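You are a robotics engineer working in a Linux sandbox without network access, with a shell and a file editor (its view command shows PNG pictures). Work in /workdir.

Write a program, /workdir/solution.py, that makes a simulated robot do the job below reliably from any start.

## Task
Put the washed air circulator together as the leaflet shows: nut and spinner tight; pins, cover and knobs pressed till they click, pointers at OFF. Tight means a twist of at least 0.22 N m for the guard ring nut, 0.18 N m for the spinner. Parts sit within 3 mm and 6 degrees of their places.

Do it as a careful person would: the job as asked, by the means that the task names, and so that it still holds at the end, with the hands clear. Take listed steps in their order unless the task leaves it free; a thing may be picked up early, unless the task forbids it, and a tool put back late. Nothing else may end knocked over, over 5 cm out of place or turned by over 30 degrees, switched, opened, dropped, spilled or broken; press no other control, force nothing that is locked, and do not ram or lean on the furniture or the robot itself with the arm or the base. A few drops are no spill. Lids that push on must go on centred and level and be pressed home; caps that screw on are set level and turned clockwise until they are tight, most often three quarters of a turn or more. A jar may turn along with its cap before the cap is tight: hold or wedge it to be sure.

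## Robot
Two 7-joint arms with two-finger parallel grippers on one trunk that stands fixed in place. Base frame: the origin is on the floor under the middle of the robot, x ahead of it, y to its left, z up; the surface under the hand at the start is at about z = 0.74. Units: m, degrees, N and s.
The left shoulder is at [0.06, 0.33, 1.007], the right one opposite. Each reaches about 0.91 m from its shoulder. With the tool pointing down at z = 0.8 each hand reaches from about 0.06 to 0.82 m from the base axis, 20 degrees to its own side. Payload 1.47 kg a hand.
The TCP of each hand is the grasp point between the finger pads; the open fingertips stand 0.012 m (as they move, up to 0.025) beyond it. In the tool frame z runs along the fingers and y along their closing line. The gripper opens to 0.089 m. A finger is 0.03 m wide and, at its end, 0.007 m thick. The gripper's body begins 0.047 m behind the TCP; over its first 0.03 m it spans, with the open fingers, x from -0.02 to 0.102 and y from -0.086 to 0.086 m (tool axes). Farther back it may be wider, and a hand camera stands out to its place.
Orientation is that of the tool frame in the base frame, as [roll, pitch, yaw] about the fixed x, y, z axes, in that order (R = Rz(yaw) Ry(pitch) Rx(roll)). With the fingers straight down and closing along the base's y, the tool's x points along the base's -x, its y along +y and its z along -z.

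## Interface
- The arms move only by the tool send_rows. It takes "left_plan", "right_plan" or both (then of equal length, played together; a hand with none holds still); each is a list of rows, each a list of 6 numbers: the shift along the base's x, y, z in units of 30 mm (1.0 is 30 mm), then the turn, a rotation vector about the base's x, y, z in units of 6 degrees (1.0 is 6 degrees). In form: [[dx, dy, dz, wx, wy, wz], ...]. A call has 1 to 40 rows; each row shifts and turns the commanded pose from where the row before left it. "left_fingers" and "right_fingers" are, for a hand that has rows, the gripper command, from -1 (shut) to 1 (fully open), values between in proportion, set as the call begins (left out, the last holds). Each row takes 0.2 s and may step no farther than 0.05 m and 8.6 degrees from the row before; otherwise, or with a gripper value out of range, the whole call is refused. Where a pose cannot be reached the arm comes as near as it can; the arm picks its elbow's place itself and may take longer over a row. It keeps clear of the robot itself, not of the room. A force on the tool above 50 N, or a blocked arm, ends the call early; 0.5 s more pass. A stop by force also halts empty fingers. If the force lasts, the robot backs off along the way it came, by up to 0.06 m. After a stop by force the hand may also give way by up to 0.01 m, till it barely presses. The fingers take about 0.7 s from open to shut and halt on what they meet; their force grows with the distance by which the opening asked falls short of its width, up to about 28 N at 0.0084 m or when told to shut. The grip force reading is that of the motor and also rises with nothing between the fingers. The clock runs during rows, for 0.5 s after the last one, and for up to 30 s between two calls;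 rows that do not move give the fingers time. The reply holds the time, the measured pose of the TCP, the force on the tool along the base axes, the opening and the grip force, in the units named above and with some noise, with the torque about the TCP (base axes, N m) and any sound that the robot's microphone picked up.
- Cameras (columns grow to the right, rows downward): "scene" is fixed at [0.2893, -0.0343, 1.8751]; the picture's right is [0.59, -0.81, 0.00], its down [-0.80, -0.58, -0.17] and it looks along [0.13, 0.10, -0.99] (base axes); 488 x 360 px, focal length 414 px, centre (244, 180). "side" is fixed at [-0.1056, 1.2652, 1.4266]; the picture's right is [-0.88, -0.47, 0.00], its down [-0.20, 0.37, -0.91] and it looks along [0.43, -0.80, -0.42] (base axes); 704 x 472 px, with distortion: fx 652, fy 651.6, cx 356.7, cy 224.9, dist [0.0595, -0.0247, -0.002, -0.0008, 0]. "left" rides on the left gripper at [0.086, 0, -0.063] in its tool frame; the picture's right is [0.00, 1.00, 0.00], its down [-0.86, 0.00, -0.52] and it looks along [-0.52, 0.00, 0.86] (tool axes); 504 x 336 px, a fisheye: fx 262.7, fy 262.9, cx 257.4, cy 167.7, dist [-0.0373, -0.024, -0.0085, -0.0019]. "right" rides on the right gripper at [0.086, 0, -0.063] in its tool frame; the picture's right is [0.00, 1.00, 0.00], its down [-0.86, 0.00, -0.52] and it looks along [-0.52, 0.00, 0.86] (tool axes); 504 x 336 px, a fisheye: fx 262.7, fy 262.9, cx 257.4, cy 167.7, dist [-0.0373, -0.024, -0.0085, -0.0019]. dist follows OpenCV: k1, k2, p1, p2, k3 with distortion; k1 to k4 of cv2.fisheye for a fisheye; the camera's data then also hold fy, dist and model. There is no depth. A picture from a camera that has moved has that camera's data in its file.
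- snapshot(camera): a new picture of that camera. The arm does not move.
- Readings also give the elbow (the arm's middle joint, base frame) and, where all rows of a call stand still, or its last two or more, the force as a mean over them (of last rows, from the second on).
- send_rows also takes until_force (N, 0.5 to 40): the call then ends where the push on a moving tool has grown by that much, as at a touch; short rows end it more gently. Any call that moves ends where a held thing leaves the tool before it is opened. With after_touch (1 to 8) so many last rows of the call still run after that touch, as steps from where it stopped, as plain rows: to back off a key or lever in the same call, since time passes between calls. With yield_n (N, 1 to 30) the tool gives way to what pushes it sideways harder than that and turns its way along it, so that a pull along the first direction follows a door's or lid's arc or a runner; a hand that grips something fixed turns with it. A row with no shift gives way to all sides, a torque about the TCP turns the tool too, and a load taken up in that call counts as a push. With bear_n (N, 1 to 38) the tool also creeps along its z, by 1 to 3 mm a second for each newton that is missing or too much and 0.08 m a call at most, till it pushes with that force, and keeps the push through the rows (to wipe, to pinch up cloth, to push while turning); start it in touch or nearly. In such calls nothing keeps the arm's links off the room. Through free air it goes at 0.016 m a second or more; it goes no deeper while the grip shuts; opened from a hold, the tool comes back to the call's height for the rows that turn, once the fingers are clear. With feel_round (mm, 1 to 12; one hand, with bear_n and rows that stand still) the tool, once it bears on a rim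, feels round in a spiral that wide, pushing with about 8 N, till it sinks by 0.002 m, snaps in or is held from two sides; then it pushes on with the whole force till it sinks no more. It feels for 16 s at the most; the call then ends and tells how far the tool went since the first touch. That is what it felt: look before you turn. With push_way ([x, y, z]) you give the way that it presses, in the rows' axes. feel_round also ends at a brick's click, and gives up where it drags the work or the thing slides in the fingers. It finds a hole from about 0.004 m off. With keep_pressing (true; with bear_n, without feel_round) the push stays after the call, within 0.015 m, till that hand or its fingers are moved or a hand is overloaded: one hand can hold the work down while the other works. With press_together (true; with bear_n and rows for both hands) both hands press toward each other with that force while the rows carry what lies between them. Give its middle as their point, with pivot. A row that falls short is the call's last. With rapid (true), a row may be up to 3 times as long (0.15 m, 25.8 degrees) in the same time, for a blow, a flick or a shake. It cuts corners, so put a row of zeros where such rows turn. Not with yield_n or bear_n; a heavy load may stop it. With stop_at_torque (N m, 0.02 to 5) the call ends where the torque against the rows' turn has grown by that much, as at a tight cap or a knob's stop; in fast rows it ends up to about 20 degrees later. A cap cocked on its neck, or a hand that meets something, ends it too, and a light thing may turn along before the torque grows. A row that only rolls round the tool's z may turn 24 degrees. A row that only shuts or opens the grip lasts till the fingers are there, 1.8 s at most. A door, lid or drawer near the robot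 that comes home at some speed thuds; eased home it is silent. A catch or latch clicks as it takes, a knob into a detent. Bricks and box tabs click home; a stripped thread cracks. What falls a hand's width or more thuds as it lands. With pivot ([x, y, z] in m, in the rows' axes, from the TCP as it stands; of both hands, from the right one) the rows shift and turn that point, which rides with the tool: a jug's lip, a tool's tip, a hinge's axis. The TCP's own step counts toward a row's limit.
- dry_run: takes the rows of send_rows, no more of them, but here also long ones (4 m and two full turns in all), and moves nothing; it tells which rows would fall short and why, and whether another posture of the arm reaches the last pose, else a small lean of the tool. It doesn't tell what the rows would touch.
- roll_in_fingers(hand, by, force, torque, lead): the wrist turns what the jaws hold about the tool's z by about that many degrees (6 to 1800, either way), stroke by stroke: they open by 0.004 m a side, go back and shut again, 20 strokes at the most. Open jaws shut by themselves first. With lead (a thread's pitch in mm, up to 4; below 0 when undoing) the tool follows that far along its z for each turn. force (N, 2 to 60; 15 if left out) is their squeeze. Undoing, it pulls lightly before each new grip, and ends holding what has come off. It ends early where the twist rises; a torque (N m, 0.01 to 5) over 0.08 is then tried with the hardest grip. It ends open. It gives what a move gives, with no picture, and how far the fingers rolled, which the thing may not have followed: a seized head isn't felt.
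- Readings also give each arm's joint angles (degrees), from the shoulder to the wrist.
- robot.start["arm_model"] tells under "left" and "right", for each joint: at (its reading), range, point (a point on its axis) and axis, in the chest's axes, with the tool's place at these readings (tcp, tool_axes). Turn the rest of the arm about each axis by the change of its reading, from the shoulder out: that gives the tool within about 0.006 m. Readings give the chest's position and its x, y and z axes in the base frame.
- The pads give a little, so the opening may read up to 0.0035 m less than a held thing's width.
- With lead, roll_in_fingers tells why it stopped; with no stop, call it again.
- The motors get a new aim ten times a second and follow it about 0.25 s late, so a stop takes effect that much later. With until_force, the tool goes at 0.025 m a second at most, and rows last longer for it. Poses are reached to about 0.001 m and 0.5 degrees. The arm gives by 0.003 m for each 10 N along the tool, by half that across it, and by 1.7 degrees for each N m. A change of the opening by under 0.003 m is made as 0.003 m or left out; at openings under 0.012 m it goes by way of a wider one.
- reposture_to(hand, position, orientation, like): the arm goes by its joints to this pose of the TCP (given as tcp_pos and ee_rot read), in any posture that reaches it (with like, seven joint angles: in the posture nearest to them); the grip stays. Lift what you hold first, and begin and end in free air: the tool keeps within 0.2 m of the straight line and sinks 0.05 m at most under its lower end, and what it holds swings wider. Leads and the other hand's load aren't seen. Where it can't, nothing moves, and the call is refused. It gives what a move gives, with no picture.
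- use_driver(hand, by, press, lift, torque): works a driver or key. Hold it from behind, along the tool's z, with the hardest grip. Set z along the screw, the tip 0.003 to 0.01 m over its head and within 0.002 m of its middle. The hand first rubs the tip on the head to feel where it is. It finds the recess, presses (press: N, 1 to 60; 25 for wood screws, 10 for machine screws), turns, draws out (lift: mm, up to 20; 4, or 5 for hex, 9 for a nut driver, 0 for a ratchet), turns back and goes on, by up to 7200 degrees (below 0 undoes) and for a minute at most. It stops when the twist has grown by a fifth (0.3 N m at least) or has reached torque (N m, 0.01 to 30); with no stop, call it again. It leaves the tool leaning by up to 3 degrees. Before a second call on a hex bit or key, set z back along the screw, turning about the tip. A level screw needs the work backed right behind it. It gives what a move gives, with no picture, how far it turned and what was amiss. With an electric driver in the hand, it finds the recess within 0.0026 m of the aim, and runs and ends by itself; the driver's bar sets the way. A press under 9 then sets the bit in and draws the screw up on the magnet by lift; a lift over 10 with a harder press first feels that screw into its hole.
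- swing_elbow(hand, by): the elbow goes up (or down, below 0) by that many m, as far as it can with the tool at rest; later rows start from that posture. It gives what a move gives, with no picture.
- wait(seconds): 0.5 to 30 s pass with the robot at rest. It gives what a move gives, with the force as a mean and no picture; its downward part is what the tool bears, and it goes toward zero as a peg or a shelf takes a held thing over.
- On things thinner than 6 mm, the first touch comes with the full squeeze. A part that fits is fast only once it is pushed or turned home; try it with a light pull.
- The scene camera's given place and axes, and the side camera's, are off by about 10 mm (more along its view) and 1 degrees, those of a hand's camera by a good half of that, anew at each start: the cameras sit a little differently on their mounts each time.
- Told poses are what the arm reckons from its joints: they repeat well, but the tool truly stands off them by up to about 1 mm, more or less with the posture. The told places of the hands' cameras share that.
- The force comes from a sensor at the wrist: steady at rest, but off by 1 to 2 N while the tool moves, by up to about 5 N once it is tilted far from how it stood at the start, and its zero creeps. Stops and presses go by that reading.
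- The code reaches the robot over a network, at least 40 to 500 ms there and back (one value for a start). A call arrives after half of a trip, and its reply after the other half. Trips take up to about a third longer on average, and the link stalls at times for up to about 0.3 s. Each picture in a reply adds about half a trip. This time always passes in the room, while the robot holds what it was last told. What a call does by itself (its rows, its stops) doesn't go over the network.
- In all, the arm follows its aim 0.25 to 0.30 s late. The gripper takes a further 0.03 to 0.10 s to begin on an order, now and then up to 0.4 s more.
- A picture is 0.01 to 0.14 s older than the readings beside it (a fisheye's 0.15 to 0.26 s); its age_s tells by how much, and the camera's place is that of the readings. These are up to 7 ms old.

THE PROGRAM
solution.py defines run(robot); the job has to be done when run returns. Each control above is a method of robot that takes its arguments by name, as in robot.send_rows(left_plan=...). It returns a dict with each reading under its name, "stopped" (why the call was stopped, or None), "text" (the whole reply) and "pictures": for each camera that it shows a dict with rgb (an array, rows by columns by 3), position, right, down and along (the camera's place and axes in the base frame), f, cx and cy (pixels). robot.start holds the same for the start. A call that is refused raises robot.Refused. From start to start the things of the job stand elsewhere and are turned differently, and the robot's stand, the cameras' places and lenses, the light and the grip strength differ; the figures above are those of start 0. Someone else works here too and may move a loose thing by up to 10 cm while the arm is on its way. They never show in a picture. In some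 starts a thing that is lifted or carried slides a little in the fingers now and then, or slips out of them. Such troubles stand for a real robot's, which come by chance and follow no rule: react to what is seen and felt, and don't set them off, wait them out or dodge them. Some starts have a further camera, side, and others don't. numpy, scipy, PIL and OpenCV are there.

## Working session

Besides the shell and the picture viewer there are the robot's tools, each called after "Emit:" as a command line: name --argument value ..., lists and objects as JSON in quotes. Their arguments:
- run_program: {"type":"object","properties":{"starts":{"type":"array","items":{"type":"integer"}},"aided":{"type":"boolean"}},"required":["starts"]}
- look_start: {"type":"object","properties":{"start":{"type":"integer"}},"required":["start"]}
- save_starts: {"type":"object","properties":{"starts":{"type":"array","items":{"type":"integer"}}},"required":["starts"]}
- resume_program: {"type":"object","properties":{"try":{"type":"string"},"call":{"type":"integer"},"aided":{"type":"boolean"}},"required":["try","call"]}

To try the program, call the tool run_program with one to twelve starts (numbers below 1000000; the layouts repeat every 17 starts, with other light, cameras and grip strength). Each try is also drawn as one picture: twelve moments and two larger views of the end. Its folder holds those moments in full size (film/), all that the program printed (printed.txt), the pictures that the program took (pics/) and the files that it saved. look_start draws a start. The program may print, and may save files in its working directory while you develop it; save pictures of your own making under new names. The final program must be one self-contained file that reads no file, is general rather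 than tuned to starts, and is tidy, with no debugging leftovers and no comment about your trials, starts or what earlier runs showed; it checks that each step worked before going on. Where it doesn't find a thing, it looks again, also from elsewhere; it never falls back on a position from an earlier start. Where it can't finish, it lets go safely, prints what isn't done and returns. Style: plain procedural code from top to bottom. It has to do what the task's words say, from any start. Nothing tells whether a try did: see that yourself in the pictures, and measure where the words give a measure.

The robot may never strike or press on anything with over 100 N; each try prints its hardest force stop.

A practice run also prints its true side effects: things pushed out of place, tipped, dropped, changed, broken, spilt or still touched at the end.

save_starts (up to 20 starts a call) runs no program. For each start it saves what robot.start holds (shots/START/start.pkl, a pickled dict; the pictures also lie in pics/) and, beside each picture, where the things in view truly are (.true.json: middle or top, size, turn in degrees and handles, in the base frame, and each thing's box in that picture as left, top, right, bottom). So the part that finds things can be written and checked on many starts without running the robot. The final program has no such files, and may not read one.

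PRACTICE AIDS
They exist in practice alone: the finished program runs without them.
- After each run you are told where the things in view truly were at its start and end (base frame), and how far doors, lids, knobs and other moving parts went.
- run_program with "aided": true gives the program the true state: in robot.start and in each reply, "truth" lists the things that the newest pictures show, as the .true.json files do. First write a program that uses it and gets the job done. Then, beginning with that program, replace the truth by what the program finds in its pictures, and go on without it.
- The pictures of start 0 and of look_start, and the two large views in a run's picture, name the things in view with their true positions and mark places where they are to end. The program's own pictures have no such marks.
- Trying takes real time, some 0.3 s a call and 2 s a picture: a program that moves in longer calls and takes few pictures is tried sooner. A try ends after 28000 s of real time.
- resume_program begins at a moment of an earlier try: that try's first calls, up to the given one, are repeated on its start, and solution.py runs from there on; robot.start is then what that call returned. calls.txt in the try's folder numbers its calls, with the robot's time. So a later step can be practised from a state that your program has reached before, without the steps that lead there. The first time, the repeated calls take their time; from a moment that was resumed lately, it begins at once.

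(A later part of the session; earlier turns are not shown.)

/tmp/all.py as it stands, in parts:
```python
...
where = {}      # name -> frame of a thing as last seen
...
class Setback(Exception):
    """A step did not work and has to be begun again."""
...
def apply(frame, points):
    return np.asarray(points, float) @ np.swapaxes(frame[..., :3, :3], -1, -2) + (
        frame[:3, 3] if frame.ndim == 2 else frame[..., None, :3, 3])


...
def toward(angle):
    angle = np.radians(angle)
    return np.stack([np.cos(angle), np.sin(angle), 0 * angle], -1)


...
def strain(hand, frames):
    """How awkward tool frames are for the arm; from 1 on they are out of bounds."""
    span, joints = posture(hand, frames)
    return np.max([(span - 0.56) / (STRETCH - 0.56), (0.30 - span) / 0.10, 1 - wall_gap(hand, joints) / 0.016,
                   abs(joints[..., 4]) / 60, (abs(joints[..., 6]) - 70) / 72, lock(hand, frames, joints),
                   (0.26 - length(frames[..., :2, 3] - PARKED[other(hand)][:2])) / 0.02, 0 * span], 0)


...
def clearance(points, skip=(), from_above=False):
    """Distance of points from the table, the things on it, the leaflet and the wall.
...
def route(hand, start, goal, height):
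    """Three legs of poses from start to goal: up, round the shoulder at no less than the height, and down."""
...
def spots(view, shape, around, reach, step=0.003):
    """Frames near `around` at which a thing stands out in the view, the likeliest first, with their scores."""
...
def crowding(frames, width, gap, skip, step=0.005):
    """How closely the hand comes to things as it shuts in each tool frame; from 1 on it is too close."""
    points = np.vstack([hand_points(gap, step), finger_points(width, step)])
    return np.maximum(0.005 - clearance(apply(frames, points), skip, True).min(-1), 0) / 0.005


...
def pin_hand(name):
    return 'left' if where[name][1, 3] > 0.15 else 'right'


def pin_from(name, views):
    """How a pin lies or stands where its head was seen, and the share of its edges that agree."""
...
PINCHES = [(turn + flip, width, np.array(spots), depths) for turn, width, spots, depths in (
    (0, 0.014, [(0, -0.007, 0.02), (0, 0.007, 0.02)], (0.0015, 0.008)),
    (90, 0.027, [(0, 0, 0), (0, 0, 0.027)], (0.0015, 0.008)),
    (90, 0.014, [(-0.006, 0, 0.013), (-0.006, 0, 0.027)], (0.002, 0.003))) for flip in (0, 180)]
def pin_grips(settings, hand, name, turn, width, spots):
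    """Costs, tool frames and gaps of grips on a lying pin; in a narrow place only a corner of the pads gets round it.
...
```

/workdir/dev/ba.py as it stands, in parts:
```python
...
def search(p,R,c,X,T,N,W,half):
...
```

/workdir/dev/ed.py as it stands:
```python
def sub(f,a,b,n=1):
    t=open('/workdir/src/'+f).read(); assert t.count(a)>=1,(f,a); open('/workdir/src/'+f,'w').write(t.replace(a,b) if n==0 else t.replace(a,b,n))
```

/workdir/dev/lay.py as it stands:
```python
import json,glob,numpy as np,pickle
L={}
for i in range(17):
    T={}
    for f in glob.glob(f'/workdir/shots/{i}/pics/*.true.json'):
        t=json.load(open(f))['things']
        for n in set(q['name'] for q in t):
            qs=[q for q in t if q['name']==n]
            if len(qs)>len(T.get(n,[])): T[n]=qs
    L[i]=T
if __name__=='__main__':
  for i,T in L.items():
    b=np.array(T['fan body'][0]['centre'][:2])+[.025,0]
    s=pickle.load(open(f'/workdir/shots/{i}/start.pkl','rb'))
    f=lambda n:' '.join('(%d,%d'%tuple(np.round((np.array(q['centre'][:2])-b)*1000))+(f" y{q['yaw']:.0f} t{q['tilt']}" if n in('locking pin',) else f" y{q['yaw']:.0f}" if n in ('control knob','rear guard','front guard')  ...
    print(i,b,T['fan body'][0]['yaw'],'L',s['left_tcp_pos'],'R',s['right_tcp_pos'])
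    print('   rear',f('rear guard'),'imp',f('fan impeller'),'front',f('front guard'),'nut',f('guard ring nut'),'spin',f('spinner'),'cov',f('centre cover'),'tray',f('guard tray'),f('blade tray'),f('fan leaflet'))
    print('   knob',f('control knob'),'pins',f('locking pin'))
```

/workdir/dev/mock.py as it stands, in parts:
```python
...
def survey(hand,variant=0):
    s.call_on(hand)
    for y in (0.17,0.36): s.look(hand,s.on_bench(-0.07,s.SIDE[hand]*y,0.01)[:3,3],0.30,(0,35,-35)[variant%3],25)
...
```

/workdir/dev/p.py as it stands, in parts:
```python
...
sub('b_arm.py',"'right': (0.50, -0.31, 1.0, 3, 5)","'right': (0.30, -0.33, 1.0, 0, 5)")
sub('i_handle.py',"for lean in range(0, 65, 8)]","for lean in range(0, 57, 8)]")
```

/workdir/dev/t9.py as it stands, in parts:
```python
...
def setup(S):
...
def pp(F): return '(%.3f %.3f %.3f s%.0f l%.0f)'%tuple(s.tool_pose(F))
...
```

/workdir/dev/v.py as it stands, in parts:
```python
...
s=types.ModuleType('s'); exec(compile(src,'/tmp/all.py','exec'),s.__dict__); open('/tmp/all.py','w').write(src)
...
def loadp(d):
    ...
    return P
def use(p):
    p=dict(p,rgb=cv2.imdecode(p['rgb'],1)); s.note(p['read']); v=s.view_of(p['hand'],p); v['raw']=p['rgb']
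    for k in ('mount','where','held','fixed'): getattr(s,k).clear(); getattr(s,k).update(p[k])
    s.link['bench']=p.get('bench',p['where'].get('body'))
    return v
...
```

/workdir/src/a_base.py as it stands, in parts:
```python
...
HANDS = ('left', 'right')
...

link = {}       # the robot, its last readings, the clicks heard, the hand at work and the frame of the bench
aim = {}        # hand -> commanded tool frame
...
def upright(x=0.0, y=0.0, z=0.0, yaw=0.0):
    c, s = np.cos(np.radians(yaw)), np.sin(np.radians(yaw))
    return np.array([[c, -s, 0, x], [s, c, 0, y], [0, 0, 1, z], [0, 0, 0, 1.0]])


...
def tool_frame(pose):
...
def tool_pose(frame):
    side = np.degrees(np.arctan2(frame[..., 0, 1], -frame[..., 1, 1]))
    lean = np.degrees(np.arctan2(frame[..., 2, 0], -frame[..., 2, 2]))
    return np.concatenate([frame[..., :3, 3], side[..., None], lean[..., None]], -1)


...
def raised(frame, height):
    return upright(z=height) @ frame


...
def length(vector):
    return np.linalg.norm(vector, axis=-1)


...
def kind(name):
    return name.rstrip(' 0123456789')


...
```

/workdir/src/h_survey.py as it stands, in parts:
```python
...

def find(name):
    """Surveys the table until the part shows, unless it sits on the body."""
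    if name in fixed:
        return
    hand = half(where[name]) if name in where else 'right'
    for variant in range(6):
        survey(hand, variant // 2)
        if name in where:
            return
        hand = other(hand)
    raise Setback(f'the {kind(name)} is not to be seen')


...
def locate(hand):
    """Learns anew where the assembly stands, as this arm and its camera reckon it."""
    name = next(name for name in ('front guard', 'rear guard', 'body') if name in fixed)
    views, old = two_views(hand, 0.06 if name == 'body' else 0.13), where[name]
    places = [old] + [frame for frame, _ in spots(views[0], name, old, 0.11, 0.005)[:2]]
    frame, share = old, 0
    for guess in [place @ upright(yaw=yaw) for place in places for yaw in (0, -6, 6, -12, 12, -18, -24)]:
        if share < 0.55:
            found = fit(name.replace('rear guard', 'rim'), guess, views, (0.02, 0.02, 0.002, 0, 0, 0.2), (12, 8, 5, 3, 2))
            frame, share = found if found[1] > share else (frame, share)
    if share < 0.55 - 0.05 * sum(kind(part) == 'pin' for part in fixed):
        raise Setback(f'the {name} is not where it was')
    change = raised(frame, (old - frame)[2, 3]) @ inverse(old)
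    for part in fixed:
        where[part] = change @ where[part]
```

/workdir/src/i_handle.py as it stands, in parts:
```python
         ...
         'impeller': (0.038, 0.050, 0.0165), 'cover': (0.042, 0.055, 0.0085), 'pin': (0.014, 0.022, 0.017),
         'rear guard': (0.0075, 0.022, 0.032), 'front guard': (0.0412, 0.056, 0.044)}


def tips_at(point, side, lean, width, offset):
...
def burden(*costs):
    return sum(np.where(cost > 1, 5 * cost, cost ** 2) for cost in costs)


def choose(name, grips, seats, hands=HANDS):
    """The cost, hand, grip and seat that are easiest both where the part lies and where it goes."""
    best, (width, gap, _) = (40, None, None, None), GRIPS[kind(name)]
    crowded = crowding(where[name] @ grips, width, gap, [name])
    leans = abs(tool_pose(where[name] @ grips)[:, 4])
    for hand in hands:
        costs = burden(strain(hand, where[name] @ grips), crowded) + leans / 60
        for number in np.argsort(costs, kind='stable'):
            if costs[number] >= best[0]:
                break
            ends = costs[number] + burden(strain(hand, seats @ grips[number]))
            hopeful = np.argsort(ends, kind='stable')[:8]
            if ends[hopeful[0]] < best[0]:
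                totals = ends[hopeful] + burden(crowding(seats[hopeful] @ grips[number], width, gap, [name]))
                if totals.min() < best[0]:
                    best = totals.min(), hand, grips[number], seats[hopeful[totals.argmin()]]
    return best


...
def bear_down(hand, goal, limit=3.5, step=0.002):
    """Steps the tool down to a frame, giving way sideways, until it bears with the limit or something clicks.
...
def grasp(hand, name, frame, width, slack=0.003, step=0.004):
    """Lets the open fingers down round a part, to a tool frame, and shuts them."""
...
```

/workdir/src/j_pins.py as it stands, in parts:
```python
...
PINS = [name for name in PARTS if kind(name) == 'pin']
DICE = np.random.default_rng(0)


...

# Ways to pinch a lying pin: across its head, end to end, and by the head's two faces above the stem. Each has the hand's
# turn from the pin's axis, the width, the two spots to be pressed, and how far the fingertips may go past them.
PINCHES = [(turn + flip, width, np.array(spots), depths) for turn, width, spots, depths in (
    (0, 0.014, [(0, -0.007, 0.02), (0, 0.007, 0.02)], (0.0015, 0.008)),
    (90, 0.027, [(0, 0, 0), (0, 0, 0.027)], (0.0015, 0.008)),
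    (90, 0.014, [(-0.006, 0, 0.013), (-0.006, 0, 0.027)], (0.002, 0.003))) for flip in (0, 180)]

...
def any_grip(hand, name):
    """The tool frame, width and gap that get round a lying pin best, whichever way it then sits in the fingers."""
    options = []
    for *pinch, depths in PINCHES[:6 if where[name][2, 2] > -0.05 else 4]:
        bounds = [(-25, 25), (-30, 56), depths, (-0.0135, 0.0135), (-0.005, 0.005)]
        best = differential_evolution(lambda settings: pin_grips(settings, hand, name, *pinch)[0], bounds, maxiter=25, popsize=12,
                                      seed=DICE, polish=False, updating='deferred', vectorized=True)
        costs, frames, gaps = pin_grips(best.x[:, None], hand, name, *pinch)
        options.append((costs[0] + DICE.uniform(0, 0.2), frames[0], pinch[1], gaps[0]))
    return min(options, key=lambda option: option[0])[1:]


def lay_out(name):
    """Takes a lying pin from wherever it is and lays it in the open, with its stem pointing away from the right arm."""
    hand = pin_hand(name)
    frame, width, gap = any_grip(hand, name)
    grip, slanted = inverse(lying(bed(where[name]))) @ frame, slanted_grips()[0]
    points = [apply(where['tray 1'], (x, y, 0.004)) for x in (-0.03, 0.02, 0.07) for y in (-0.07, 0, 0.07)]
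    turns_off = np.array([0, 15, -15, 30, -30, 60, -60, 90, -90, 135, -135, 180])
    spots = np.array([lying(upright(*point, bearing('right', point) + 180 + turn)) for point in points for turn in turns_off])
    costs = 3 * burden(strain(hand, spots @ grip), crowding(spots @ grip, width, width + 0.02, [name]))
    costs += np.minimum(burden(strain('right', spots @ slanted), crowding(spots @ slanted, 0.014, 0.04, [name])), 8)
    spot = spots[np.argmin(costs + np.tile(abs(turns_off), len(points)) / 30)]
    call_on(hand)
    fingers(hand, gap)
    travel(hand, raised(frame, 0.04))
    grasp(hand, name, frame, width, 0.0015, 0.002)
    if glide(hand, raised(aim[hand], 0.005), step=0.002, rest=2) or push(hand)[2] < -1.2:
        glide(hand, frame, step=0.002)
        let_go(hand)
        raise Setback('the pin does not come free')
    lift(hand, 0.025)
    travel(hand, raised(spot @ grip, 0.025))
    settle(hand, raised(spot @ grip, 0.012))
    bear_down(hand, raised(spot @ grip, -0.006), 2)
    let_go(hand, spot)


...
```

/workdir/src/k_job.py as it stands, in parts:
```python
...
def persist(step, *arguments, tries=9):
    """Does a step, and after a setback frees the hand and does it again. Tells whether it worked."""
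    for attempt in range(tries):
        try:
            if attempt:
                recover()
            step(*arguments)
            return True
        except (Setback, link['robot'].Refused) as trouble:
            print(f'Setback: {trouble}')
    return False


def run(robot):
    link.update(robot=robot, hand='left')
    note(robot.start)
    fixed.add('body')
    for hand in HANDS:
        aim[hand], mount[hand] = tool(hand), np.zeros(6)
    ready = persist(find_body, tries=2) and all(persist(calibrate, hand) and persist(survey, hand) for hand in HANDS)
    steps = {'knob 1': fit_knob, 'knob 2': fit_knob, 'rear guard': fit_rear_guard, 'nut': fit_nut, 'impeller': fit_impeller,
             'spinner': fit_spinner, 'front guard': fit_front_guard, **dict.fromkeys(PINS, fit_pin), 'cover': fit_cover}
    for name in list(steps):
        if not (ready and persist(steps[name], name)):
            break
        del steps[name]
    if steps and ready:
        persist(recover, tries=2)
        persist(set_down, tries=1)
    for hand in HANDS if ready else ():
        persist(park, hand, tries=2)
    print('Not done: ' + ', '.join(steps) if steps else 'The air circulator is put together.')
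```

```bash
cd /workdir/dev; cat t9.py | head -30; cat > t61.py <<'EOF'
from t9 import *
for S in range(17):
    setup(S); out=[]
    for _ in range(3):
        left=[p for p in s.PINS if p in s.where]
        ring = 0.02 * s.toward(np.arange(0, 360, 30.0))
        name=max(left,key=lambda pin: np.minimum(s.clearance(s.apply(s.where[pin], s.HEAD) + ring, [pin]), 0.01).mean())
        hand=s.pin_hand(name); cs=[]
        for *pinch, depths in s.PINCHES:
            bounds = [(-25, 25), (-30, 56), depths, (-0.0135, 0.0135), (-0.005, 0.005)]
            best = s.differential_evolution(lambda x: s.pin_grips(x, hand, name, *pinch)[0], bounds, maxiter=25, popsize=12, seed=0, polish=False, updating='deferred', vectorized=True)
            cs.append(best.fun)
        out.append('%4.1f %4.1f %4.1f'%tuple(np.reshape(cs,(3,2)).min(1)))
        del s.where[name]
    print(S,' | '.join(out),flush=True)
EOF
python t61.py
```

```text
from v import *
from lay import L
def setup(S):
    s.link['robot']=types.SimpleNamespace(start=pickle.load(open(f'/workdir/shots/{S}/start.pkl','rb'))); s.note(s.link['robot'].start); s.where.clear(); s.fixed.clear()
    T=[t for ts in L[S].values() for t in ts]; cnt={}
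    for k,F,t in truth_frames(T):
        if k=='tray': n='tray %d'%(t['name']=='guard tray')
        elif k in('knob','pin'): cnt[k]=cnt.get(k,0)+1; n=f'{k} {cnt[k]}'
        else: n=k
        s.where[n]=F
    s.link['bench']=s.where['body']
    for i,a in enumerate(s.SOCKETS): s.where[f'socket {i}']=s.where['tray 1']@s.upright(*a,0.004)
def pp(F): return '(%.3f %.3f %.3f s%.0f l%.0f)'%tuple(s.tool_pose(F))
if __name__=='__main__':
  for S in map(int,sys.argv[1:]):
    setup(S); print('layout',S)
    for n,seats in (('knob 1',s.upright(*s.STEMS[0],0.028)[None]),('knob 2',s.upright(*s.STEMS[1],0.028)[None]),('rear guard',s.upright(z=0.1)[None]),('nut',s.all_round(s.upright(z=.11))),('impeller',s.all_round(s.upright(z=.124))),('spinner',s.all_round(s.upright(z=.157))),('front guard',s.upright(z=.136)[None]),('cover',s.all_round(s.upright(z=.184)))):
        t=time.time(); k=s.kind(n); r=s.choose(n,s.upright_grips(k),s.where['body']@seats,s.GRIPS[k][1])
        if len(r)<2: print('  ',n,'NONE'); continue
        c,h,g,seat=r; A,B=s.where[n]@g,seat@g
        print('  ',n.ljust(12),'%.2f'%c,h.ljust(5),pp(A),pp(B),'strain %.2f %.2f'%(s.strain(h,A),s.strain(h,B)),'crowd',s.crowding(np.array([A,B]),s.GRIPS[k][1],[n]),'%.1fs'%(time.time()-t)); s.where[n]=seat
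0  0.1  1.8  0.2 |  2.1  1.6  0.5 |  1.8  0.4  0.9
1  0.0  7.5  2.7 |  0.0  0.0  0.1 |  0.8  3.5  2.6
2  0.0  0.0  0.1 |  1.5  0.3  0.5 |  0.7  1.9  0.4
3  0.0  6.4  2.5 |  2.0  1.7  0.2 |  2.4  0.5  0.2
4  0.0  0.0  0.1 |  0.2  0.0  0.1 |  0.0  0.4  2.0
5  0.0  0.0  0.1 |  1.7  0.1  0.1 |  2.5  1.6  1.9
6  0.0  0.0  0.1 |  0.0  0.0  0.1 |  0.0  0.0  0.1
7  0.0  2.3  0.1 |  2.1  1.0  0.3 |  2.7  1.2  0.2
8  0.2  0.1  0.8 |  0.4  0.3  0.3 |  0.4  0.1  0.2
9  0.0  6.4  2.5 |  0.0  1.9  0.5 |  3.4  1.8  0.7
10  0.0  1.0  0.1 |  0.8  0.1  0.2 |  3.2  0.2  0.1
11  0.0  0.0  0.1 |  0.0  0.6  0.5 |  0.6  1.9  0.4
12  0.0  7.4  2.6 |  1.9  0.0  0.1 |  2.7  0.3  0.2
Still running in the background as job /tmp/bash_jobs.1000/7f21acb8026a (pid 8928).
```

```bash
cd /workdir; cat /tmp/bash_jobs.1000/7f21acb8026a/stdout | tail -4; awk '/> lay_out pin 3/{on=1} on&&/> grasp/{g=1} on&&/  grip /{print} g{print} /! grasp|> let_go/{g=0} /> let_go/&&on{exit}' runs/029_start18/log.txt | cut -c1-150 | awk '/grip /{n++} n==1||n>=5' | head -70
```

```text
10  0.0  1.0  0.1 |  0.8  0.1  0.2 |  3.2  0.2  0.1
11  0.0  0.0  0.1 |  0.0  0.6  0.5 |  0.6  1.9  0.4
12  0.0  7.4  2.6 |  1.9  0.0  0.1 |  2.7  0.3  0.2
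13  0.0  7.1  2.6 |  0.0  1.5  1.5 |  0.0  4.3  3.9
1252.6 #846       grip (0.4562 -0.2866 0.7763 s-32 l-25) (0.014, np.float64(0.018029042404900157)) crowd 0.981454402782378 strain 0.2612276470595478
1263.3 #849     > grasp right pin 3 0.014 0.0015 0.002
1265.0 #850      . send r 4 {'until_force': 6} (0.4562 -0.2867 0.7986 s-32 l-26) F [0.09, 0.47, -0.91] Tz 0.03 o 0.0177 q3 1 q7 22 q5 14 q6 62 ey -0.3
1266.1 #851      . send r 2  (0.4561 -0.2868 0.7968 s-32 l-26) F [0.0, 0.0, -0.6] Tz 0.0 o 0.0177 q3 1 q7 22 q5 14 q6 62 ey -0.332  
1267.1 #852      . send r 2  (0.4563 -0.2868 0.7945 s-32 l-26) F [0.1, 0.5, -0.5] Tz 0.02 o 0.0177 q3 1 q7 22 q5 15 q6 61 ey -0.332  
1268.1 #853      . send r 2  (0.4563 -0.2869 0.7924 s-32 l-26) F [0.2, 0.4, -0.4] Tz 0.02 o 0.0177 q3 1 q7 22 q5 15 q6 61 ey -0.332  
1269.1 #854      . send r 2  (0.4566 -0.2868 0.7903 s-32 l-26) F [-0.3, 0.5, -0.3] Tz 0.02 o 0.0177 q3 1 q7 22 q5 15 q6 61 ey -0.332  
1270.1 #855      . send r 2  (0.4564 -0.2867 0.7893 s-32 l-26) F [0.0, 0.4, -0.6] Tz 0.03 o 0.0177 q3 1 q7 22 q5 15 q6 61 ey -0.332  
1271.1 #856      . send r 2  (0.4565 -0.2859 0.7869 s-32 l-26) F [-0.3, 0.5, -0.6] Tz 0.02 o 0.0177 q3 1 q7 22 q5 15 q6 60 ey -0.332  
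1272.1 #857      . send r 2  (0.4564 -0.2869 0.7848 s-32 l-26) F [-0.5, 0.6, -0.9] Tz 0.01 o 0.0177 q3 1 q7 22 q5 15 q6 60 ey -0.332  
1273.1 #858      . send r 2  (0.4565 -0.2869 0.7828 s-32 l-26) F [-0.5, 0.3, -0.7] Tz 0.0 o 0.0177 q3 1 q7 22 q5 15 q6 60 ey -0.332  
1274.1 #859      . send r 2  (0.4563 -0.2858 0.7805 s-32 l-26) F [-0.2, 0.4, -0.9] Tz 0.02 o 0.0177 q3 1 q7 22 q5 15 q6 59 ey -0.332  
1275.1 #860      . send r 2  (0.4563 -0.2871 0.7786 s-32 l-26) F [-0.1, 0.5, -0.6] Tz 0.01 o 0.0177 q3 1 q7 22 q5 15 q6 59 ey -0.332  
1276.1 #861      . send r 2  (0.4568 -0.2871 0.7778 s-32 l-26) F [-0.9, 0.7, 2.0] Tz 0.01 o 0.0177 q3 1 q7 21 q5 15 q6 59 ey -0.333  
1277.1 #862      . send r 2  (0.4568 -0.2870 0.7778 s-32 l-25) F [-0.5, -0.7, 3.8] Tz 0.0 o 0.0173 q3 1 q7 21 q5 15 q6 59 ey -0.333  
1277.1 #862      ! grasp Setback('the fingers met something beside the pin')
1437.4 #979       grip (0.4572 -0.2857 0.7767 s-32 l-23) (0.014, np.float64(0.01819815037196936)) crowd 0.724254768366747 strain 0.253491905395924
1447.3 #982     > grasp right pin 3 0.014 0.0015 0.002
1449.1 #983      . send r 4 {'until_force': 6} (0.4574 -0.2858 0.7988 s-32 l-23) F [-1.08, 0.5, -0.14] Tz 0.0 o 0.0184 q3 -1 q7 23 q5 14 q6 59 ey -0.3
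1450.1 #984      . send r 2  (0.4571 -0.2859 0.7967 s-32 l-23) F [-0.4, 0.5, 0.0] Tz 0.01 o 0.0184 q3 -1 q7 22 q5 14 q6 58 ey -0.328  
1451.1 #985      . send r 2  (0.4570 -0.2858 0.7947 s-32 l-23) F [-0.4, 0.4, 0.1] Tz 0.0 o 0.0184 q3 -1 q7 22 q5 14 q6 58 ey -0.328  
1452.1 #986      . send r 2  (0.4577 -0.2859 0.7924 s-32 l-23) F [-0.4, 0.2, 0.0] Tz -0.01 o 0.0184 q3 -1 q7 23 q5 14 q6 58 ey -0.328  
1453.1 #987      . send r 2  (0.4571 -0.2849 0.7904 s-32 l-23) F [-0.1, 0.6, 0.1] Tz 0.02 o 0.0184 q3 -0 q7 23 q5 14 q6 58 ey -0.328  
1454.1 #988      . send r 2  (0.4575 -0.2863 0.7886 s-32 l-23) F [-0.1, 0.6, -0.1] Tz 0.03 o 0.0184 q3 -1 q7 22 q5 14 q6 58 ey -0.328  
1455.1 #989      . send r 2  (0.4574 -0.2852 0.7875 s-32 l-23) F [-0.4, 0.6, -0.1] Tz 0.02 o 0.0184 q3 -0 q7 22 q5 14 q6 58 ey -0.328  
1456.1 #990      . send r 2  (0.4566 -0.2851 0.7851 s-32 l-23) F [-0.3, 0.5, -0.2] Tz 0.02 o 0.0184 q3 -0 q7 22 q5 14 q6 57 ey -0.328  
1457.1 #991      . send r 2  (0.4577 -0.2864 0.7831 s-32 l-23) F [-0.3, 0.2, -0.1] Tz 0.0 o 0.0184 q3 -0 q7 22 q5 14 q6 57 ey -0.328  
1458.1 #992      . send r 2  (0.4566 -0.2851 0.7806 s-32 l-23) F [-0.2, 0.1, -0.2] Tz 0.0 o 0.0184 q3 -0 q7 22 q5 14 q6 57 ey -0.328  
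1459.2 #993      . send r 2  (0.4578 -0.2856 0.7786 s-32 l-23) F [-0.2, 0.3, -0.2] Tz 0.01 o 0.0184 q3 -0 q7 22 q5 14 q6 56 ey -0.328  
1460.2 #994      . send r 2  (0.4579 -0.2856 0.7779 s-32 l-23) F [0.7, -0.2, 1.7] Tz -0.04 o 0.0187 q3 -0 q7 22 q5 15 q6 56 ey -0.328  
1461.2 #995      . send r 2  (0.4579 -0.2857 0.7778 s-32 l-23) F [-1.3, 0.9, 5.3] Tz -0.02 o 0.0187 q3 -0 q7 22 q5 15 q6 56 ey -0.328  
1462.2 #996      . send r 1 {'right_fingers': -1.0} (0.4589 -0.2851 0.7779 s-32 l-23) F [0.11, 2.19, 4.77] Tz 0.01 o 0.0136 q3 -0 q7 22 q5 15 q6 56 ey
1463.8 #997     . send r 5  (0.4577 -0.2863 0.7806 s-32 l-23) F [0.0, 0.73, -0.16] Tz 0.04 o 0.0136 q3 -0 q7 22 q5 14 q6 57 ey -0.328  
1465.4 #998     . send r 5  (0.4582 -0.2863 0.8058 s-32 l-23) F [-0.2, 0.6, -0.6] Tz 0.02 o 0.0136 q3 -1 q7 23 q5 14 q6 60 ey -0.328  
1466.7 #999     . send r 3  (0.4582 -0.2861 0.8322 s-32 l-23) F [-0.6, 0.5, -0.1] Tz 0.0 o 0.0136 q3 -1 q7 24 q5 13 q6 64 ey -0.329  
1469.8 #1000     . repo r 0  (0.5645 -0.1910 0.8318 s-149 l-23) F [0.1, -0.1, 0.3] Tz 0.0 o 0.0136 q3 -0 q7 139 q5 28 q6 13 ey -0.297  
1471.0 #1001     . send r 3  (0.5634 -0.1911 0.8016 s-149 l-23) F [-0.2, -0.1, 0.8] Tz -0.02 o 0.0136 q3 3 q7 135 q5 33 q6 8 ey -0.293  
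1472.5 #1002     . send r 4 {'until_force': 6} (0.5639 -0.1909 0.7891 s-149 l-23) F [-0.07, 0.25, 0.5] Tz -0.05 o 0.0136 q3 6 q7 131 q5 36 q6 6 ey -0.
1473.5 #1003     . send r 2  (0.5642 -0.1909 0.7870 s-149 l-23) F [-0.1, 0.2, 0.4] Tz -0.04 o 0.0136 q3 7 q7 131 q5 36 q6 5 ey -0.294  
1474.5 #1004     . send r 2  (0.5644 -0.1910 0.7851 s-149 l-23) F [0.1, -0.1, 0.5] Tz -0.01 o 0.0136 q3 7 q7 131 q5 36 q6 5 ey -0.294  
1475.5 #1005     . send r 2  (0.5641 -0.1909 0.7832 s-149 l-23) F [-0.1, 0.0, 1.1] Tz -0.02 o 0.0136 q3 7 q7 130 q5 36 q6 5 ey -0.294  
1476.5 #1006     . send r 2  (0.5630 -0.1914 0.7810 s-149 l-23) F [-0.7, -0.3, 0.8] Tz -0.02 o 0.0136 q3 8 q7 130 q5 37 q6 4 ey -0.295  
1477.5 #1007     . send r 2  (0.5643 -0.1912 0.7791 s-149 l-23) F [-0.3, -0.1, 0.2] Tz -0.04 o 0.0136 q3 8 q7 130 q5 37 q6 4 ey -0.295  
1478.5 #1008     . send r 2  (0.5643 -0.1913 0.7783 s-149 l-23) F [-0.4, 0.2, 3.0] Tz -0.03 o 0.0136 q3 8 q7 130 q5 37 q6 4 ey -0.295  
1478.5 #1008     > let_go right
```

```bash
cd /workdir/dev; sleep 100; cat /tmp/bash_jobs.1000/7f21acb8026a/stdout | tail -4; cat > t62.py <<'EOF'
from v import *
P=loadp('29:18')
ks=[k for k in sorted(P) if k<=846][-3:]
V=[use(P[k]) for k in ks]
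name='pin 3'
s.where[name]=s.pin_from(name,V)[0]
for seed in range(3):
  for *pinch, depths in s.PINCHES[:2]:
    bounds = [(-25, 25), (-30, 56), depths, (-0.0135, 0.0135), (-0.005, 0.005)]
    best = s.differential_evolution(lambda x: s.pin_grips(x, 'right', name, *pinch)[0], bounds, maxiter=25, popsize=12, seed=seed, polish=False, updating='deferred', vectorized=True)
    print(best.fun, best.x*[1,1,1000,1000,1000])
EOF
python t62.py
```

```text
12  0.0  7.4  2.6 |  1.9  0.0  0.1 |  2.7  0.3  0.2
13  0.0  7.1  2.6 |  0.0  1.5  1.5 |  0.0  4.3  3.9
14  0.0  0.0  0.1 |  0.0  0.0  0.1 |  2.0  1.1  0.7
15  0.0  7.4  2.6 |  0.7  1.7  1.6 |  2.5  1.0  0.3
0.7768214330564741 [  0.1  -29.81   2.61  12.41  -3.38]
1.9877008598436592 [-8.11  0.86  3.35 -2.44 -2.47]
0.7216562017645944 [  0.48 -22.79   2.28  12.73   0.14]
1.9429701878864802 [-7.78  1.65  3.46 -9.06  1.13]
0.767326269040058 [  0.46 -22.26   2.37  12.49   0.43]
1.9603417838556352 [-8.54  0.69  3.2  -3.85 -4.06]
```

```bash
cd /workdir/dev; rm -rf src_029; cp -r ../src src_029; cat ed.py; python - <<'EOF'
from ed import sub
sub('a_base.py', "link = {}       # the robot, its last readings, the clicks heard, the hand at work and the frame of the bench",
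 "link = {}       # the robot, its last readings, the clicks heard, the hand at work, the step's setbacks and the bench's frame")
sub('h_survey.py', "0.55 - 0.05 * sum(", "0.55 - 0.07 * sum(")
sub('h_survey.py', """    frame, share = old, 0
    for guess in [place @ upright(yaw=yaw) for place in places for yaw in (0, -6, 6, -12, 12, -18, -24)]:
        if share < 0.55:""", """    frame, share, enough = old, 0, 0.55 - 0.07 * sum(kind(part) == 'pin' for part in fixed)
    for guess in [place @ upright(yaw=yaw) for place in places for yaw in (0, -6, 6, -12, 12, -18, -24)]:
        if share < 0.55:""")
sub('h_survey.py', "    if share < 0.55 - 0.07 * sum(kind(part) == 'pin' for part in fixed):", "    if share < enough:")
sub('i_handle.py', '''def choose(name, grips, seats, hands=HANDS):''', '''def whim(count=None):
    """Chance costs that grow with the setbacks, so that a grip that failed is not tried over and over."""
    return DICE.uniform(-0.15, 0.15, count) * min(link['setbacks'], 3)


def choose(name, grips, seats, hands=HANDS):''')
sub('i_handle.py', "crowded) + leans / 60\n", "crowded) + leans / 60 + whim(len(grips))\n")
sub('i_handle.py', """'front guard': (0.0412, 0.056, 0.044)}
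""", """'front guard': (0.0412, 0.056, 0.044)}
DICE = np.random.default_rng(0)
""")
sub('j_pins.py', "DICE = np.random.default_rng(0)\n", "")
sub('j_pins.py', """# Ways to pinch a lying pin: across its head, end to end, and by the head's two faces above the stem. Each has the hand's
# turn from the pin's axis, the width, the two spots to be pressed, and how far the fingertips may go past them.
PINCHES = [(turn + flip, width, np.array(spots), depths) for turn, width, spots, depths in (
    (0, 0.014, [(0, -0.007, 0.02), (0, 0.007, 0.02)], (0.0015, 0.008)),
    (90, 0.027, [(0, 0, 0), (0, 0, 0.027)], (0.0015, 0.008)),
    (90, 0.014, [(-0.006, 0, 0.013), (-0.006, 0, 0.027)], (0.002, 0.003))) for flip in (0, 180)]""",
"""# Ways to pinch a lying pin: across its head, end to end, and by the head's two faces above the stem. Each has the hand's turn
# from the pin's axis, the width, the two spots to be pressed, how far the fingertips may go past them, and the cost of a poor hold.
PINCHES = [(turn + flip, width, np.array(spots), depths, risk) for turn, width, spots, depths, risk in (
    (0, 0.014, [(0, -0.007, 0.02), (0, 0.007, 0.02)], (0.0015, 0.008), 0),
    (90, 0.027, [(0, 0, 0), (0, 0, 0.027)], (0.0015, 0.008), 0),
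    (90, 0.014, [(-0.006, 0, 0.013), (-0.006, 0, 0.027)], (0.002, 0.003), 0.6)) for flip in (0, 180)]""")
sub('j_pins.py', "for *pinch, depths in PINCHES", "for *pinch, depths, risk in PINCHES")
sub('j_pins.py', "costs[0] + DICE.uniform(0, 0.2)", "costs[0] + risk + whim()")
sub('j_pins.py', """    spot = spots[np.argmin(costs + np.tile(abs(turns_off), len(points)) / 30)]
""", """    costs += np.tile(abs(turns_off), len(points)) / 30
    hopeful = np.argsort(costs)[:25]
    ways = [tool_frame(route(hand, tool_pose(frame), tool_pose(spot @ grip), 0.83)[1]) for spot in spots[hopeful]]
    spot = spots[hopeful[np.argmin(costs[hopeful] + [burden(strain(hand, way).max()) for way in ways])]]
""")
sub('j_pins.py', "grasp(hand, name, frame, width, 0.0015, 0.002)", "grasp(hand, name, frame, width, 0.0022, 0.002)")
sub('j_pins.py', "bear_down(hand, raised(spot @ grip, -0.006), 2)", "bear_down(hand, raised(spot @ grip, 0.002), 2)")
sub('k_job.py', """    for attempt in range(tries):
        try:
            if attempt:""", """    for attempt in range(tries):
        link['setbacks'] = attempt
        try:
            if attempt:""")
EOF
sed -i 's/^def use(p):/s.link["setbacks"]=0\ndef use(p):/' v.py
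cat > t63.py <<'EOF'
from v import *
from t9 import pp
import re,inspect
# replay the choice of grip and spot of lay_out in logged states
class Done(Exception): pass
def stop(hand):
    f=sys._getframe(1).f_locals; raise Done(f)
s.call_on=stop
for S in map(int,sys.argv[1:]):
    P=loadp(f'29:{S}')
    for l in open(f'/workdir/runs/029_start{S}/log.txt'):
        m=re.search(r'#(\d+) +> lay_out (pin \d)',l)
        if not m: continue
        c,name=int(m.group(1)),m.group(2)
        V=[use(P[k]) for k in [k for k in sorted(P) if k<=c][-3:]]
        for p in s.PINS:
            if p in s.where and p not in s.fixed and s.length(s.apply(s.where[p],s.HEAD)-s.apply(s.where[name],s.HEAD))<0.07: s.where[p]=s.pin_from(p,V)[0]
        t=time.time()
        try: s.lay_out(name)
        except Done as e:
            f=e.args[0]; ws=np.array([s.strain(f['hand'],w).max() for w in f['ways']]); h=f['hopeful']
            k=[i for i in range(len(h)) if np.allclose(f['spots'][h[i]],f['spot'])][0]
            print(S,name,f['width'],pp(f['frame']),'->',pp(f['spot']@f['grip']),'rank',k,'cost %.1f (%.1f)'%(f['costs'][h[k]],f['costs'][h[0]]),'way %.2f (%.2f)'%(ws[k],ws[0]),'off',f['turns_off'][h[k]%12],'%.0fs'%(time.time()-t),flush=True)
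EOF
(python t63.py 32 17 21 > /tmp/a.txt 2>&1 &  python t63.py 22 24 27 29 > /tmp/b.txt 2>&1; wait); cat /tmp/a.txt /tmp/b.txt
```

```text
def sub(f,a,b,n=1):
    t=open('/workdir/src/'+f).read(); assert t.count(a)>=1,(f,a); open('/workdir/src/'+f,'w').write(t.replace(a,b) if n==0 else t.replace(a,b,n))
32 pin 2 0.014 (0.489 -0.266 0.774 s5 l54) -> (0.609 -0.185 0.774 s-76 l54) rank 0 cost 6.8 (6.8) way 1.46 (1.46) off 90 5s
32 pin 2 0.014 (0.486 -0.266 0.776 s3 l52) -> (0.608 -0.184 0.776 s-79 l52) rank 0 cost 6.7 (6.7) way 1.52 (1.52) off 90 5s
32 pin 3 0.014 (0.497 -0.300 0.782 s-16 l-19) -> (0.711 -0.267 0.782 s96 l-19) rank 0 cost 0.4 (0.4) way 0.35 (0.35) off 0 6s
17 pin 1 0.014 (0.350 -0.284 0.774 s-59 l-17) -> (0.512 -0.221 0.774 s163 l-17) rank 0 cost 3.0 (3.0) way 0.78 (0.78) off -30 9s
17 pin 2 0.014 (0.346 -0.238 0.773 s-4 l-6) -> (0.406 -0.101 0.773 s-100 l-6) rank 0 cost 3.4 (3.4) way 0.78 (0.78) off 30 6s
17 pin 3 0.014 (0.300 -0.164 0.777 s-24 l-26) -> (0.509 -0.085 0.777 s-59 l-26) rank 0 cost 9.1 (9.1) way 0.53 (0.53) off 90 4s
17 pin 3 0.027 (0.509 -0.074 0.771 s34 l0) -> (0.518 -0.086 0.771 s-61 l0) rank 0 cost 0.2 (0.2) way 0.28 (0.28) off 0 6s
21 pin 1 0.014 (0.503 -0.243 0.772 s35 l0) -> (0.661 -0.122 0.772 s-71 l0) rank 0 cost 4.0 (4.0) way 0.28 (0.28) off 90 7s
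21 pin 2 0.014 (0.505 -0.191 0.771 s64 l0) -> (0.618 -0.124 0.771 s20 l0) rank 2 cost 0.0 (0.0) way 0.02 (0.02) off 0 6s
21 pin 3 0.014 (0.520 -0.385 0.768 s69 l4) -> (0.601 -0.204 0.772 s38 l4) rank 4 cost 0.0 (0.0) way 0.09 (0.11) off 0 4s
22 pin 2 0.027 (0.552 -0.280 0.771 s-76 l-0) -> (0.618 -0.223 0.771 s102 l-0) rank 0 cost 0.2 (0.2) way 0.28 (0.28) off 0 6s
22 pin 3 0.027 (0.523 -0.237 0.771 s68 l0) -> (0.617 -0.146 0.771 s119 l0) rank 8 cost 1.2 (1.1) way 0.40 (0.61) off -15 5s
24 pin 1 0.014 (0.502 -0.295 0.772 s9 l0) -> (0.654 -0.128 0.772 s-71 l0) rank 0 cost 4.0 (4.0) way 0.28 (0.28) off 90 8s
24 pin 2 0.014 (0.435 -0.215 0.781 s-7 l-8) -> (0.606 -0.132 0.781 s110 l-8) rank 0 cost 0.1 (0.1) way 0.18 (0.18) off 0 7s
24 pin 3 0.014 (0.440 -0.263 0.782 s17 l-20) -> (0.653 -0.196 0.782 s103 l-20) rank 0 cost 0.5 (0.5) way 0.41 (0.41) off 0 6s
24 pin 3 0.027 (0.645 -0.236 0.771 s25 l-0) -> (0.608 -0.190 0.771 s104 l-0) rank 0 cost 0.2 (0.2) way 0.28 (0.28) off 0 6s
27 pin 1 0.014 (0.462 -0.208 0.772 s-24 l-0) -> (0.612 -0.079 0.772 s-65 l-0) rank 0 cost 4.0 (4.0) way 0.28 (0.28) off 90 7s
27 pin 2 0.027 (0.387 -0.330 0.767 s-93 l0) -> (0.614 -0.070 0.771 s115 l0) rank 1 cost 0.2 (0.2) way 0.31 (0.33) off 0 7s
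27 pin 3 0.027 (0.443 -0.178 0.773 s-35 l5) -> (0.568 -0.148 0.773 s-70 l5) rank 0 cost 0.4 (0.4) way 0.36 (0.36) off 0 8s
29 pin 2 0.027 (0.513 -0.384 0.767 s75 l0) -> (0.619 -0.274 0.771 s97 l0) rank 0 cost 0.2 (0.2) way 0.28 (0.28) off 0 6s
29 pin 3 0.027 (0.513 -0.257 0.772 s-12 l-1) -> (0.616 -0.253 0.772 s97 l-1) rank 0 cost 0.2 (0.2) way 0.28 (0.28) off 0 5s
```

```bash
cd /workdir/dev; python - <<'EOF'
from ed import sub
sub('j_pins.py', """    costs = 3 * burden(strain(hand, spots @ grip), crowding(spots @ grip, width, width + 0.02, [name]))
    costs += np.minimum(burden(strain('right', spots @ slanted), crowding(spots @ slanted, 0.014, 0.04, [name])), 8)
    costs += np.tile(abs(turns_off), len(points)) / 30
""", """    costs = burden(strain('right', spots @ slanted), crowding(spots @ slanted, 0.014, 0.04, [name]))
    costs = np.minimum(costs + np.tile(abs(turns_off), len(points)) / 30, 6)
    costs += 3 * burden(strain(hand, spots @ grip), crowding(spots @ grip, width, width + 0.02, [name]))
""")
EOF
(python t63.py 32 17 > /tmp/a.txt 2>&1 &  python t63.py 18 28 > /tmp/b.txt 2>&1; wait); cat /tmp/a.txt /tmp/b.txt
```

```text
32 pin 2 0.014 (0.489 -0.266 0.774 s5 l54) -> (0.702 -0.265 0.774 s5 l54) rank 5 cost 6.0 (6.0) way 0.67 (0.70) off 180 5s
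32 pin 2 0.014 (0.486 -0.266 0.776 s3 l52) -> (0.600 -0.265 0.776 s4 l52) rank 0 cost 6.0 (6.0) way 0.70 (0.70) off 180 4s
32 pin 3 0.014 (0.497 -0.300 0.782 s-16 l-19) -> (0.711 -0.267 0.782 s96 l-19) rank 0 cost 0.4 (0.4) way 0.35 (0.35) off 0 5s
17 pin 1 0.014 (0.350 -0.284 0.774 s-59 l-17) -> (0.512 -0.221 0.774 s163 l-17) rank 0 cost 3.0 (3.0) way 0.78 (0.78) off -30 7s
17 pin 2 0.014 (0.346 -0.238 0.773 s-4 l-6) -> (0.406 -0.101 0.773 s-100 l-6) rank 0 cost 3.4 (3.4) way 0.78 (0.78) off 30 6s
17 pin 3 0.014 (0.300 -0.164 0.777 s-24 l-26) -> (0.408 -0.222 0.777 s20 l-26) rank 4 cost 6.0 (6.0) way 0.31 (0.34) off 180 4s
17 pin 3 0.027 (0.509 -0.074 0.771 s34 l0) -> (0.518 -0.086 0.771 s-61 l0) rank 0 cost 0.2 (0.2) way 0.28 (0.28) off 0 5s
18 pin 2 0.014 (0.505 -0.328 0.771 s-72 l0) -> (0.658 -0.119 0.771 s-71 l0) rank 0 cost 4.0 (4.0) way 0.28 (0.28) off 90 6s
18 pin 3 0.014 (0.456 -0.287 0.777 s-32 l-23) -> (0.562 -0.122 0.777 s-142 l-23) rank 0 cost 2.5 (2.5) way 0.99 (0.99) off 15 5s
18 pin 3 0.014 (0.456 -0.286 0.776 s-33 l-25) -> (0.612 -0.194 0.776 s179 l-25) rank 0 cost 2.5 (2.5) way 0.94 (0.94) off -15 5s
18 pin 3 0.014 (0.457 -0.287 0.775 s-33 l-28) -> (0.661 -0.193 0.775 s178 l-28) rank 0 cost 2.5 (2.5) way 0.90 (0.90) off -15 6s
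18 pin 3 0.014 (0.457 -0.287 0.776 s-32 l-26) -> (0.611 -0.123 0.776 s-144 l-26) rank 0 cost 2.5 (2.5) way 0.94 (0.94) off 15 5s
18 pin 3 0.014 (0.458 -0.286 0.777 s-32 l-23) -> (0.564 -0.191 0.777 s-150 l-23) rank 0 cost 2.5 (2.5) way 0.99 (0.99) off 15 5s
28 pin 1 0.027 (0.567 -0.286 0.771 s13 l0) -> (0.615 -0.253 0.771 s97 l0) rank 0 cost 0.2 (0.2) way 0.28 (0.28) off 0 6s
28 pin 3 0.014 (0.507 -0.327 0.776 s27 l-30) -> (0.615 -0.262 0.776 s7 l-30) rank 0 cost 1.7 (1.7) way 0.80 (0.80) off 0 5s
```

```bash
cd /workdir; ls -d runs/*/ | wc -l; for f in runs/*/calls.txt; do :; done; grep -l -i -E "left the|leaves the|slipped|no longer" runs/*/log.txt 2>/dev/null | while read f; do echo "$f: $(grep -i -E "left the|leaves the|slipped|no longer" $f | grep -E "! (fit_|recover)" | cut -c1-150 | tr '\n' ';')"; done | cut -c1-330; echo; for d in runs/029_start*; do echo "$d: $(grep -h Setback $d/printed.txt | cut -c9-80 | tr '\n' ';')"; done | cut -c1-400
```

```text
76
runs/023_start7/log.txt: 1441.5 #894   ! recover Setback('the left hand was stopped as it rose: stopped in row 6 (left hand): the held thing left the tool; the commanded pose ;
runs/023_start9/log.txt: 1602.6 #1007   ! fit_pin Setback('the right arm was stopped on its way: stopped (right hand): the held thing left the tool; the commanded pose is now ;
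runs/025_start12/log.txt:  943.5 #599   ! fit_front_guard Setback('the right hand was stopped as it rose: stopped in row 6 (right hand): the held thing left the tool; the comma; 981.4 #627   ! fit_front_guard Setback('the right arm was stopped on its way: stopped in row 5 (right hand): the held thing left the tool; the comman;
runs/025_start2/log.txt: 
runs/025_start8/log.txt:  534.7 #420   ! fit_rear_guard Setback('the left arm was stopped on its way: stopped in row 7 (left hand): the held thing left the tool; the commanded; 587.8 #458   ! fit_rear_guard Setback('the left arm was stopped on its way: stopped in row 7 (left hand): the held thing left the tool; the commanded;
runs/029_start24/log.txt: 1635.1 #989   ! fit_pin Setback('the right arm was stopped on its way: stopped (right hand): the held thing left the tool; the commanded pose is now t;

runs/029_start17:  the right hand was stopped: stopped in row 2 (right hand): the force on;
runs/029_start18:  the fingers met something beside the pin; the fingers met something beside the pin; the fingers met something beside the pin; the fingers met something beside the pin;
runs/029_start19: 
runs/029_start21:  the left hand met something;
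runs/029_start22: 
runs/029_start23: 
runs/029_start24:  the right arm was stopped on its way: stopped (right hand): the held th;
runs/029_start27: 
runs/029_start28:  the right hand was stopped: stopped in row 2 (right hand): the force on;
runs/029_start29:  the nut is not where it was; the front guard is not where it was;
runs/029_start30: 
runs/029_start32:  the right arm was stopped on its way: out of reach;
```

```bash
cd /workdir/dev; python - <<'EOF'
from ed import sub
sub('h_survey.py', '''def find(name):''', '''def take_stock(hand):
    """The first survey of a half of the table, from another side after each setback."""
    survey(hand, link['setbacks'])
    if f'tray {HANDS.index(hand)}' not in where:
        raise Setback(f'the {hand} tray is not to be seen')


def find(name):''')
sub('k_job.py', "persist(survey, hand) for", "persist(take_stock, hand) for")
from t9 import *
for S in range(17):
    setup(S); print(S,[n for n in s.where if 'tray' in n],end='; ')
EOF
sh mk.sh; (python mock.py 3 8 15 > /tmp/a.txt 2>&1 & python mock.py 9 14 16 > /tmp/b.txt 2>&1; wait); cat /tmp/a.txt /tmp/b.txt | cut -c1-220
```

```text
0 ['tray 1', 'tray 0']; 1 ['tray 1', 'tray 0']; 2 ['tray 1', 'tray 0']; 3 ['tray 1']; 4 ['tray 1']; 5 ['tray 1']; 6 ['tray 1']; 7 ['tray 1']; 8 ['tray 1', 'tray 0']; 9 ['tray 1']; 10 ['tray 1', 'tray 0']; 11 ['tray 1']; 12 ['tray 1', 'tray 0']; 13 ['tray 1']; 14 ['tray 1']; 15 ['tray 1', 'tray 0']; 16 ['tray 1'];    wall -0.0070 start right repo (0.401 -0.230 1.048 s180 l0) [  20.  -24.   -3.  127.   -1.   77. -162.] ['calibrate', 'call_on', 'park', 'travel', 'swing_over']
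Setback: the left tray is not to be seen
Setback: the left tray is not to be seen
Setback: the left tray is not to be seen
Setback: the left tray is not to be seen
Setback: the left tray is not to be seen
Setback: the left tray is not to be seen
Setback: the left tray is not to be seen
Setback: the left tray is not to be seen
Setback: the left tray is not to be seen
Not done: knob 1, knob 2, rear guard, nut, impeller, spinner, front guard, pin 1, pin 2, pin 3, cover
3 {'rows': 30, 'repo': 26} wall gap -0.0070 room (np.float64(0.0308), 'start', 'left') 2s
   wall -0.0096 start right repo (0.345 -0.184 1.014 s180 l-0) [  22.  -31.    4.  138.    2.   73. -155.] ['calibrate', 'call_on', 'park', 'travel', 'swing_over']
   room 0.0083 rear guard left (0.448 0.174 0.923 s-70 l29) [ 13. -15.   0. 146.  40.  39. -87.] [0.45 0.2  0.92] [ 11. -15.   0. 147.  35.  38. -81.] ['bring', 'pick', 'hover', 'travel', 'swing_over']
Setback: the pin does not come to lie in the open
The air circulator is put together.
8 {'rows': 835, 'repo': 201} wall gap -0.0096 room (np.float64(0.0083), 'rear guard', 'left') 76s
The air circulator is put together.
15 {'rows': 633, 'repo': 160} wall gap 0.0003 room (np.float64(0.0163), 'pin 2', 'right') 32s
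Setback: the left tray is not to be seen
Setback: the left tray is not to be seen
Setback: the left tray is not to be seen
Setback: the left tray is not to be seen
Setback: the left tray is not to be seen
Setback: the left tray is not to be seen
Setback: the left tray is not to be seen
Setback: the left tray is not to be seen
Setback: the left tray is not to be seen
Not done: knob 1, knob 2, rear guard, nut, impeller, spinner, front guard, pin 1, pin 2, pin 3, cover
9 {'rows': 30, 'repo': 25} wall gap 0.0775 room (np.float64(0.0304), 'start', 'left') 2s
   wall -0.0231 start right repo (0.411 -0.213 1.086 s180 l0) [  64.  -27.  -35.  118.  -15.   85. -147.] ['calibrate', 'call_on', 'park', 'travel', 'swing_over']
Setback: the left tray is not to be seen
Setback: the left tray is not to be seen
Setback: the left tray is not to be seen
Setback: the left tray is not to be seen
Setback: the left tray is not to be seen
Setback: the left tray is not to be seen
Setback: the left tray is not to be seen
Setback: the left tray is not to be seen
Setback: the left tray is not to be seen
Not done: knob 1, knob 2, rear guard, nut, impeller, spinner, front guard, pin 1, pin 2, pin 3, cover
14 {'rows': 30, 'repo': 26} wall gap -0.0231 room (np.float64(0.0302), 'start', 'left') 2s
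Setback: the left tray is not to be seen
Setback: the left tray is not to be seen
Setback: the left tray is not to be seen
Setback: the left tray is not to be seen
Setback: the left tray is not to be seen
Setback: the left tray is not to be seen
Setback: the left tray is not to be seen
Setback: the left tray is not to be seen
Setback: the left tray is not to be seen
Not done: knob 1, knob 2, rear guard, nut, impeller, spinner, front guard, pin 1, pin 2, pin 3, cover
16 {'rows': 31, 'repo': 25} wall gap 0.0087 room (np.float64(0.0267), 'start', 'right') 2s
```

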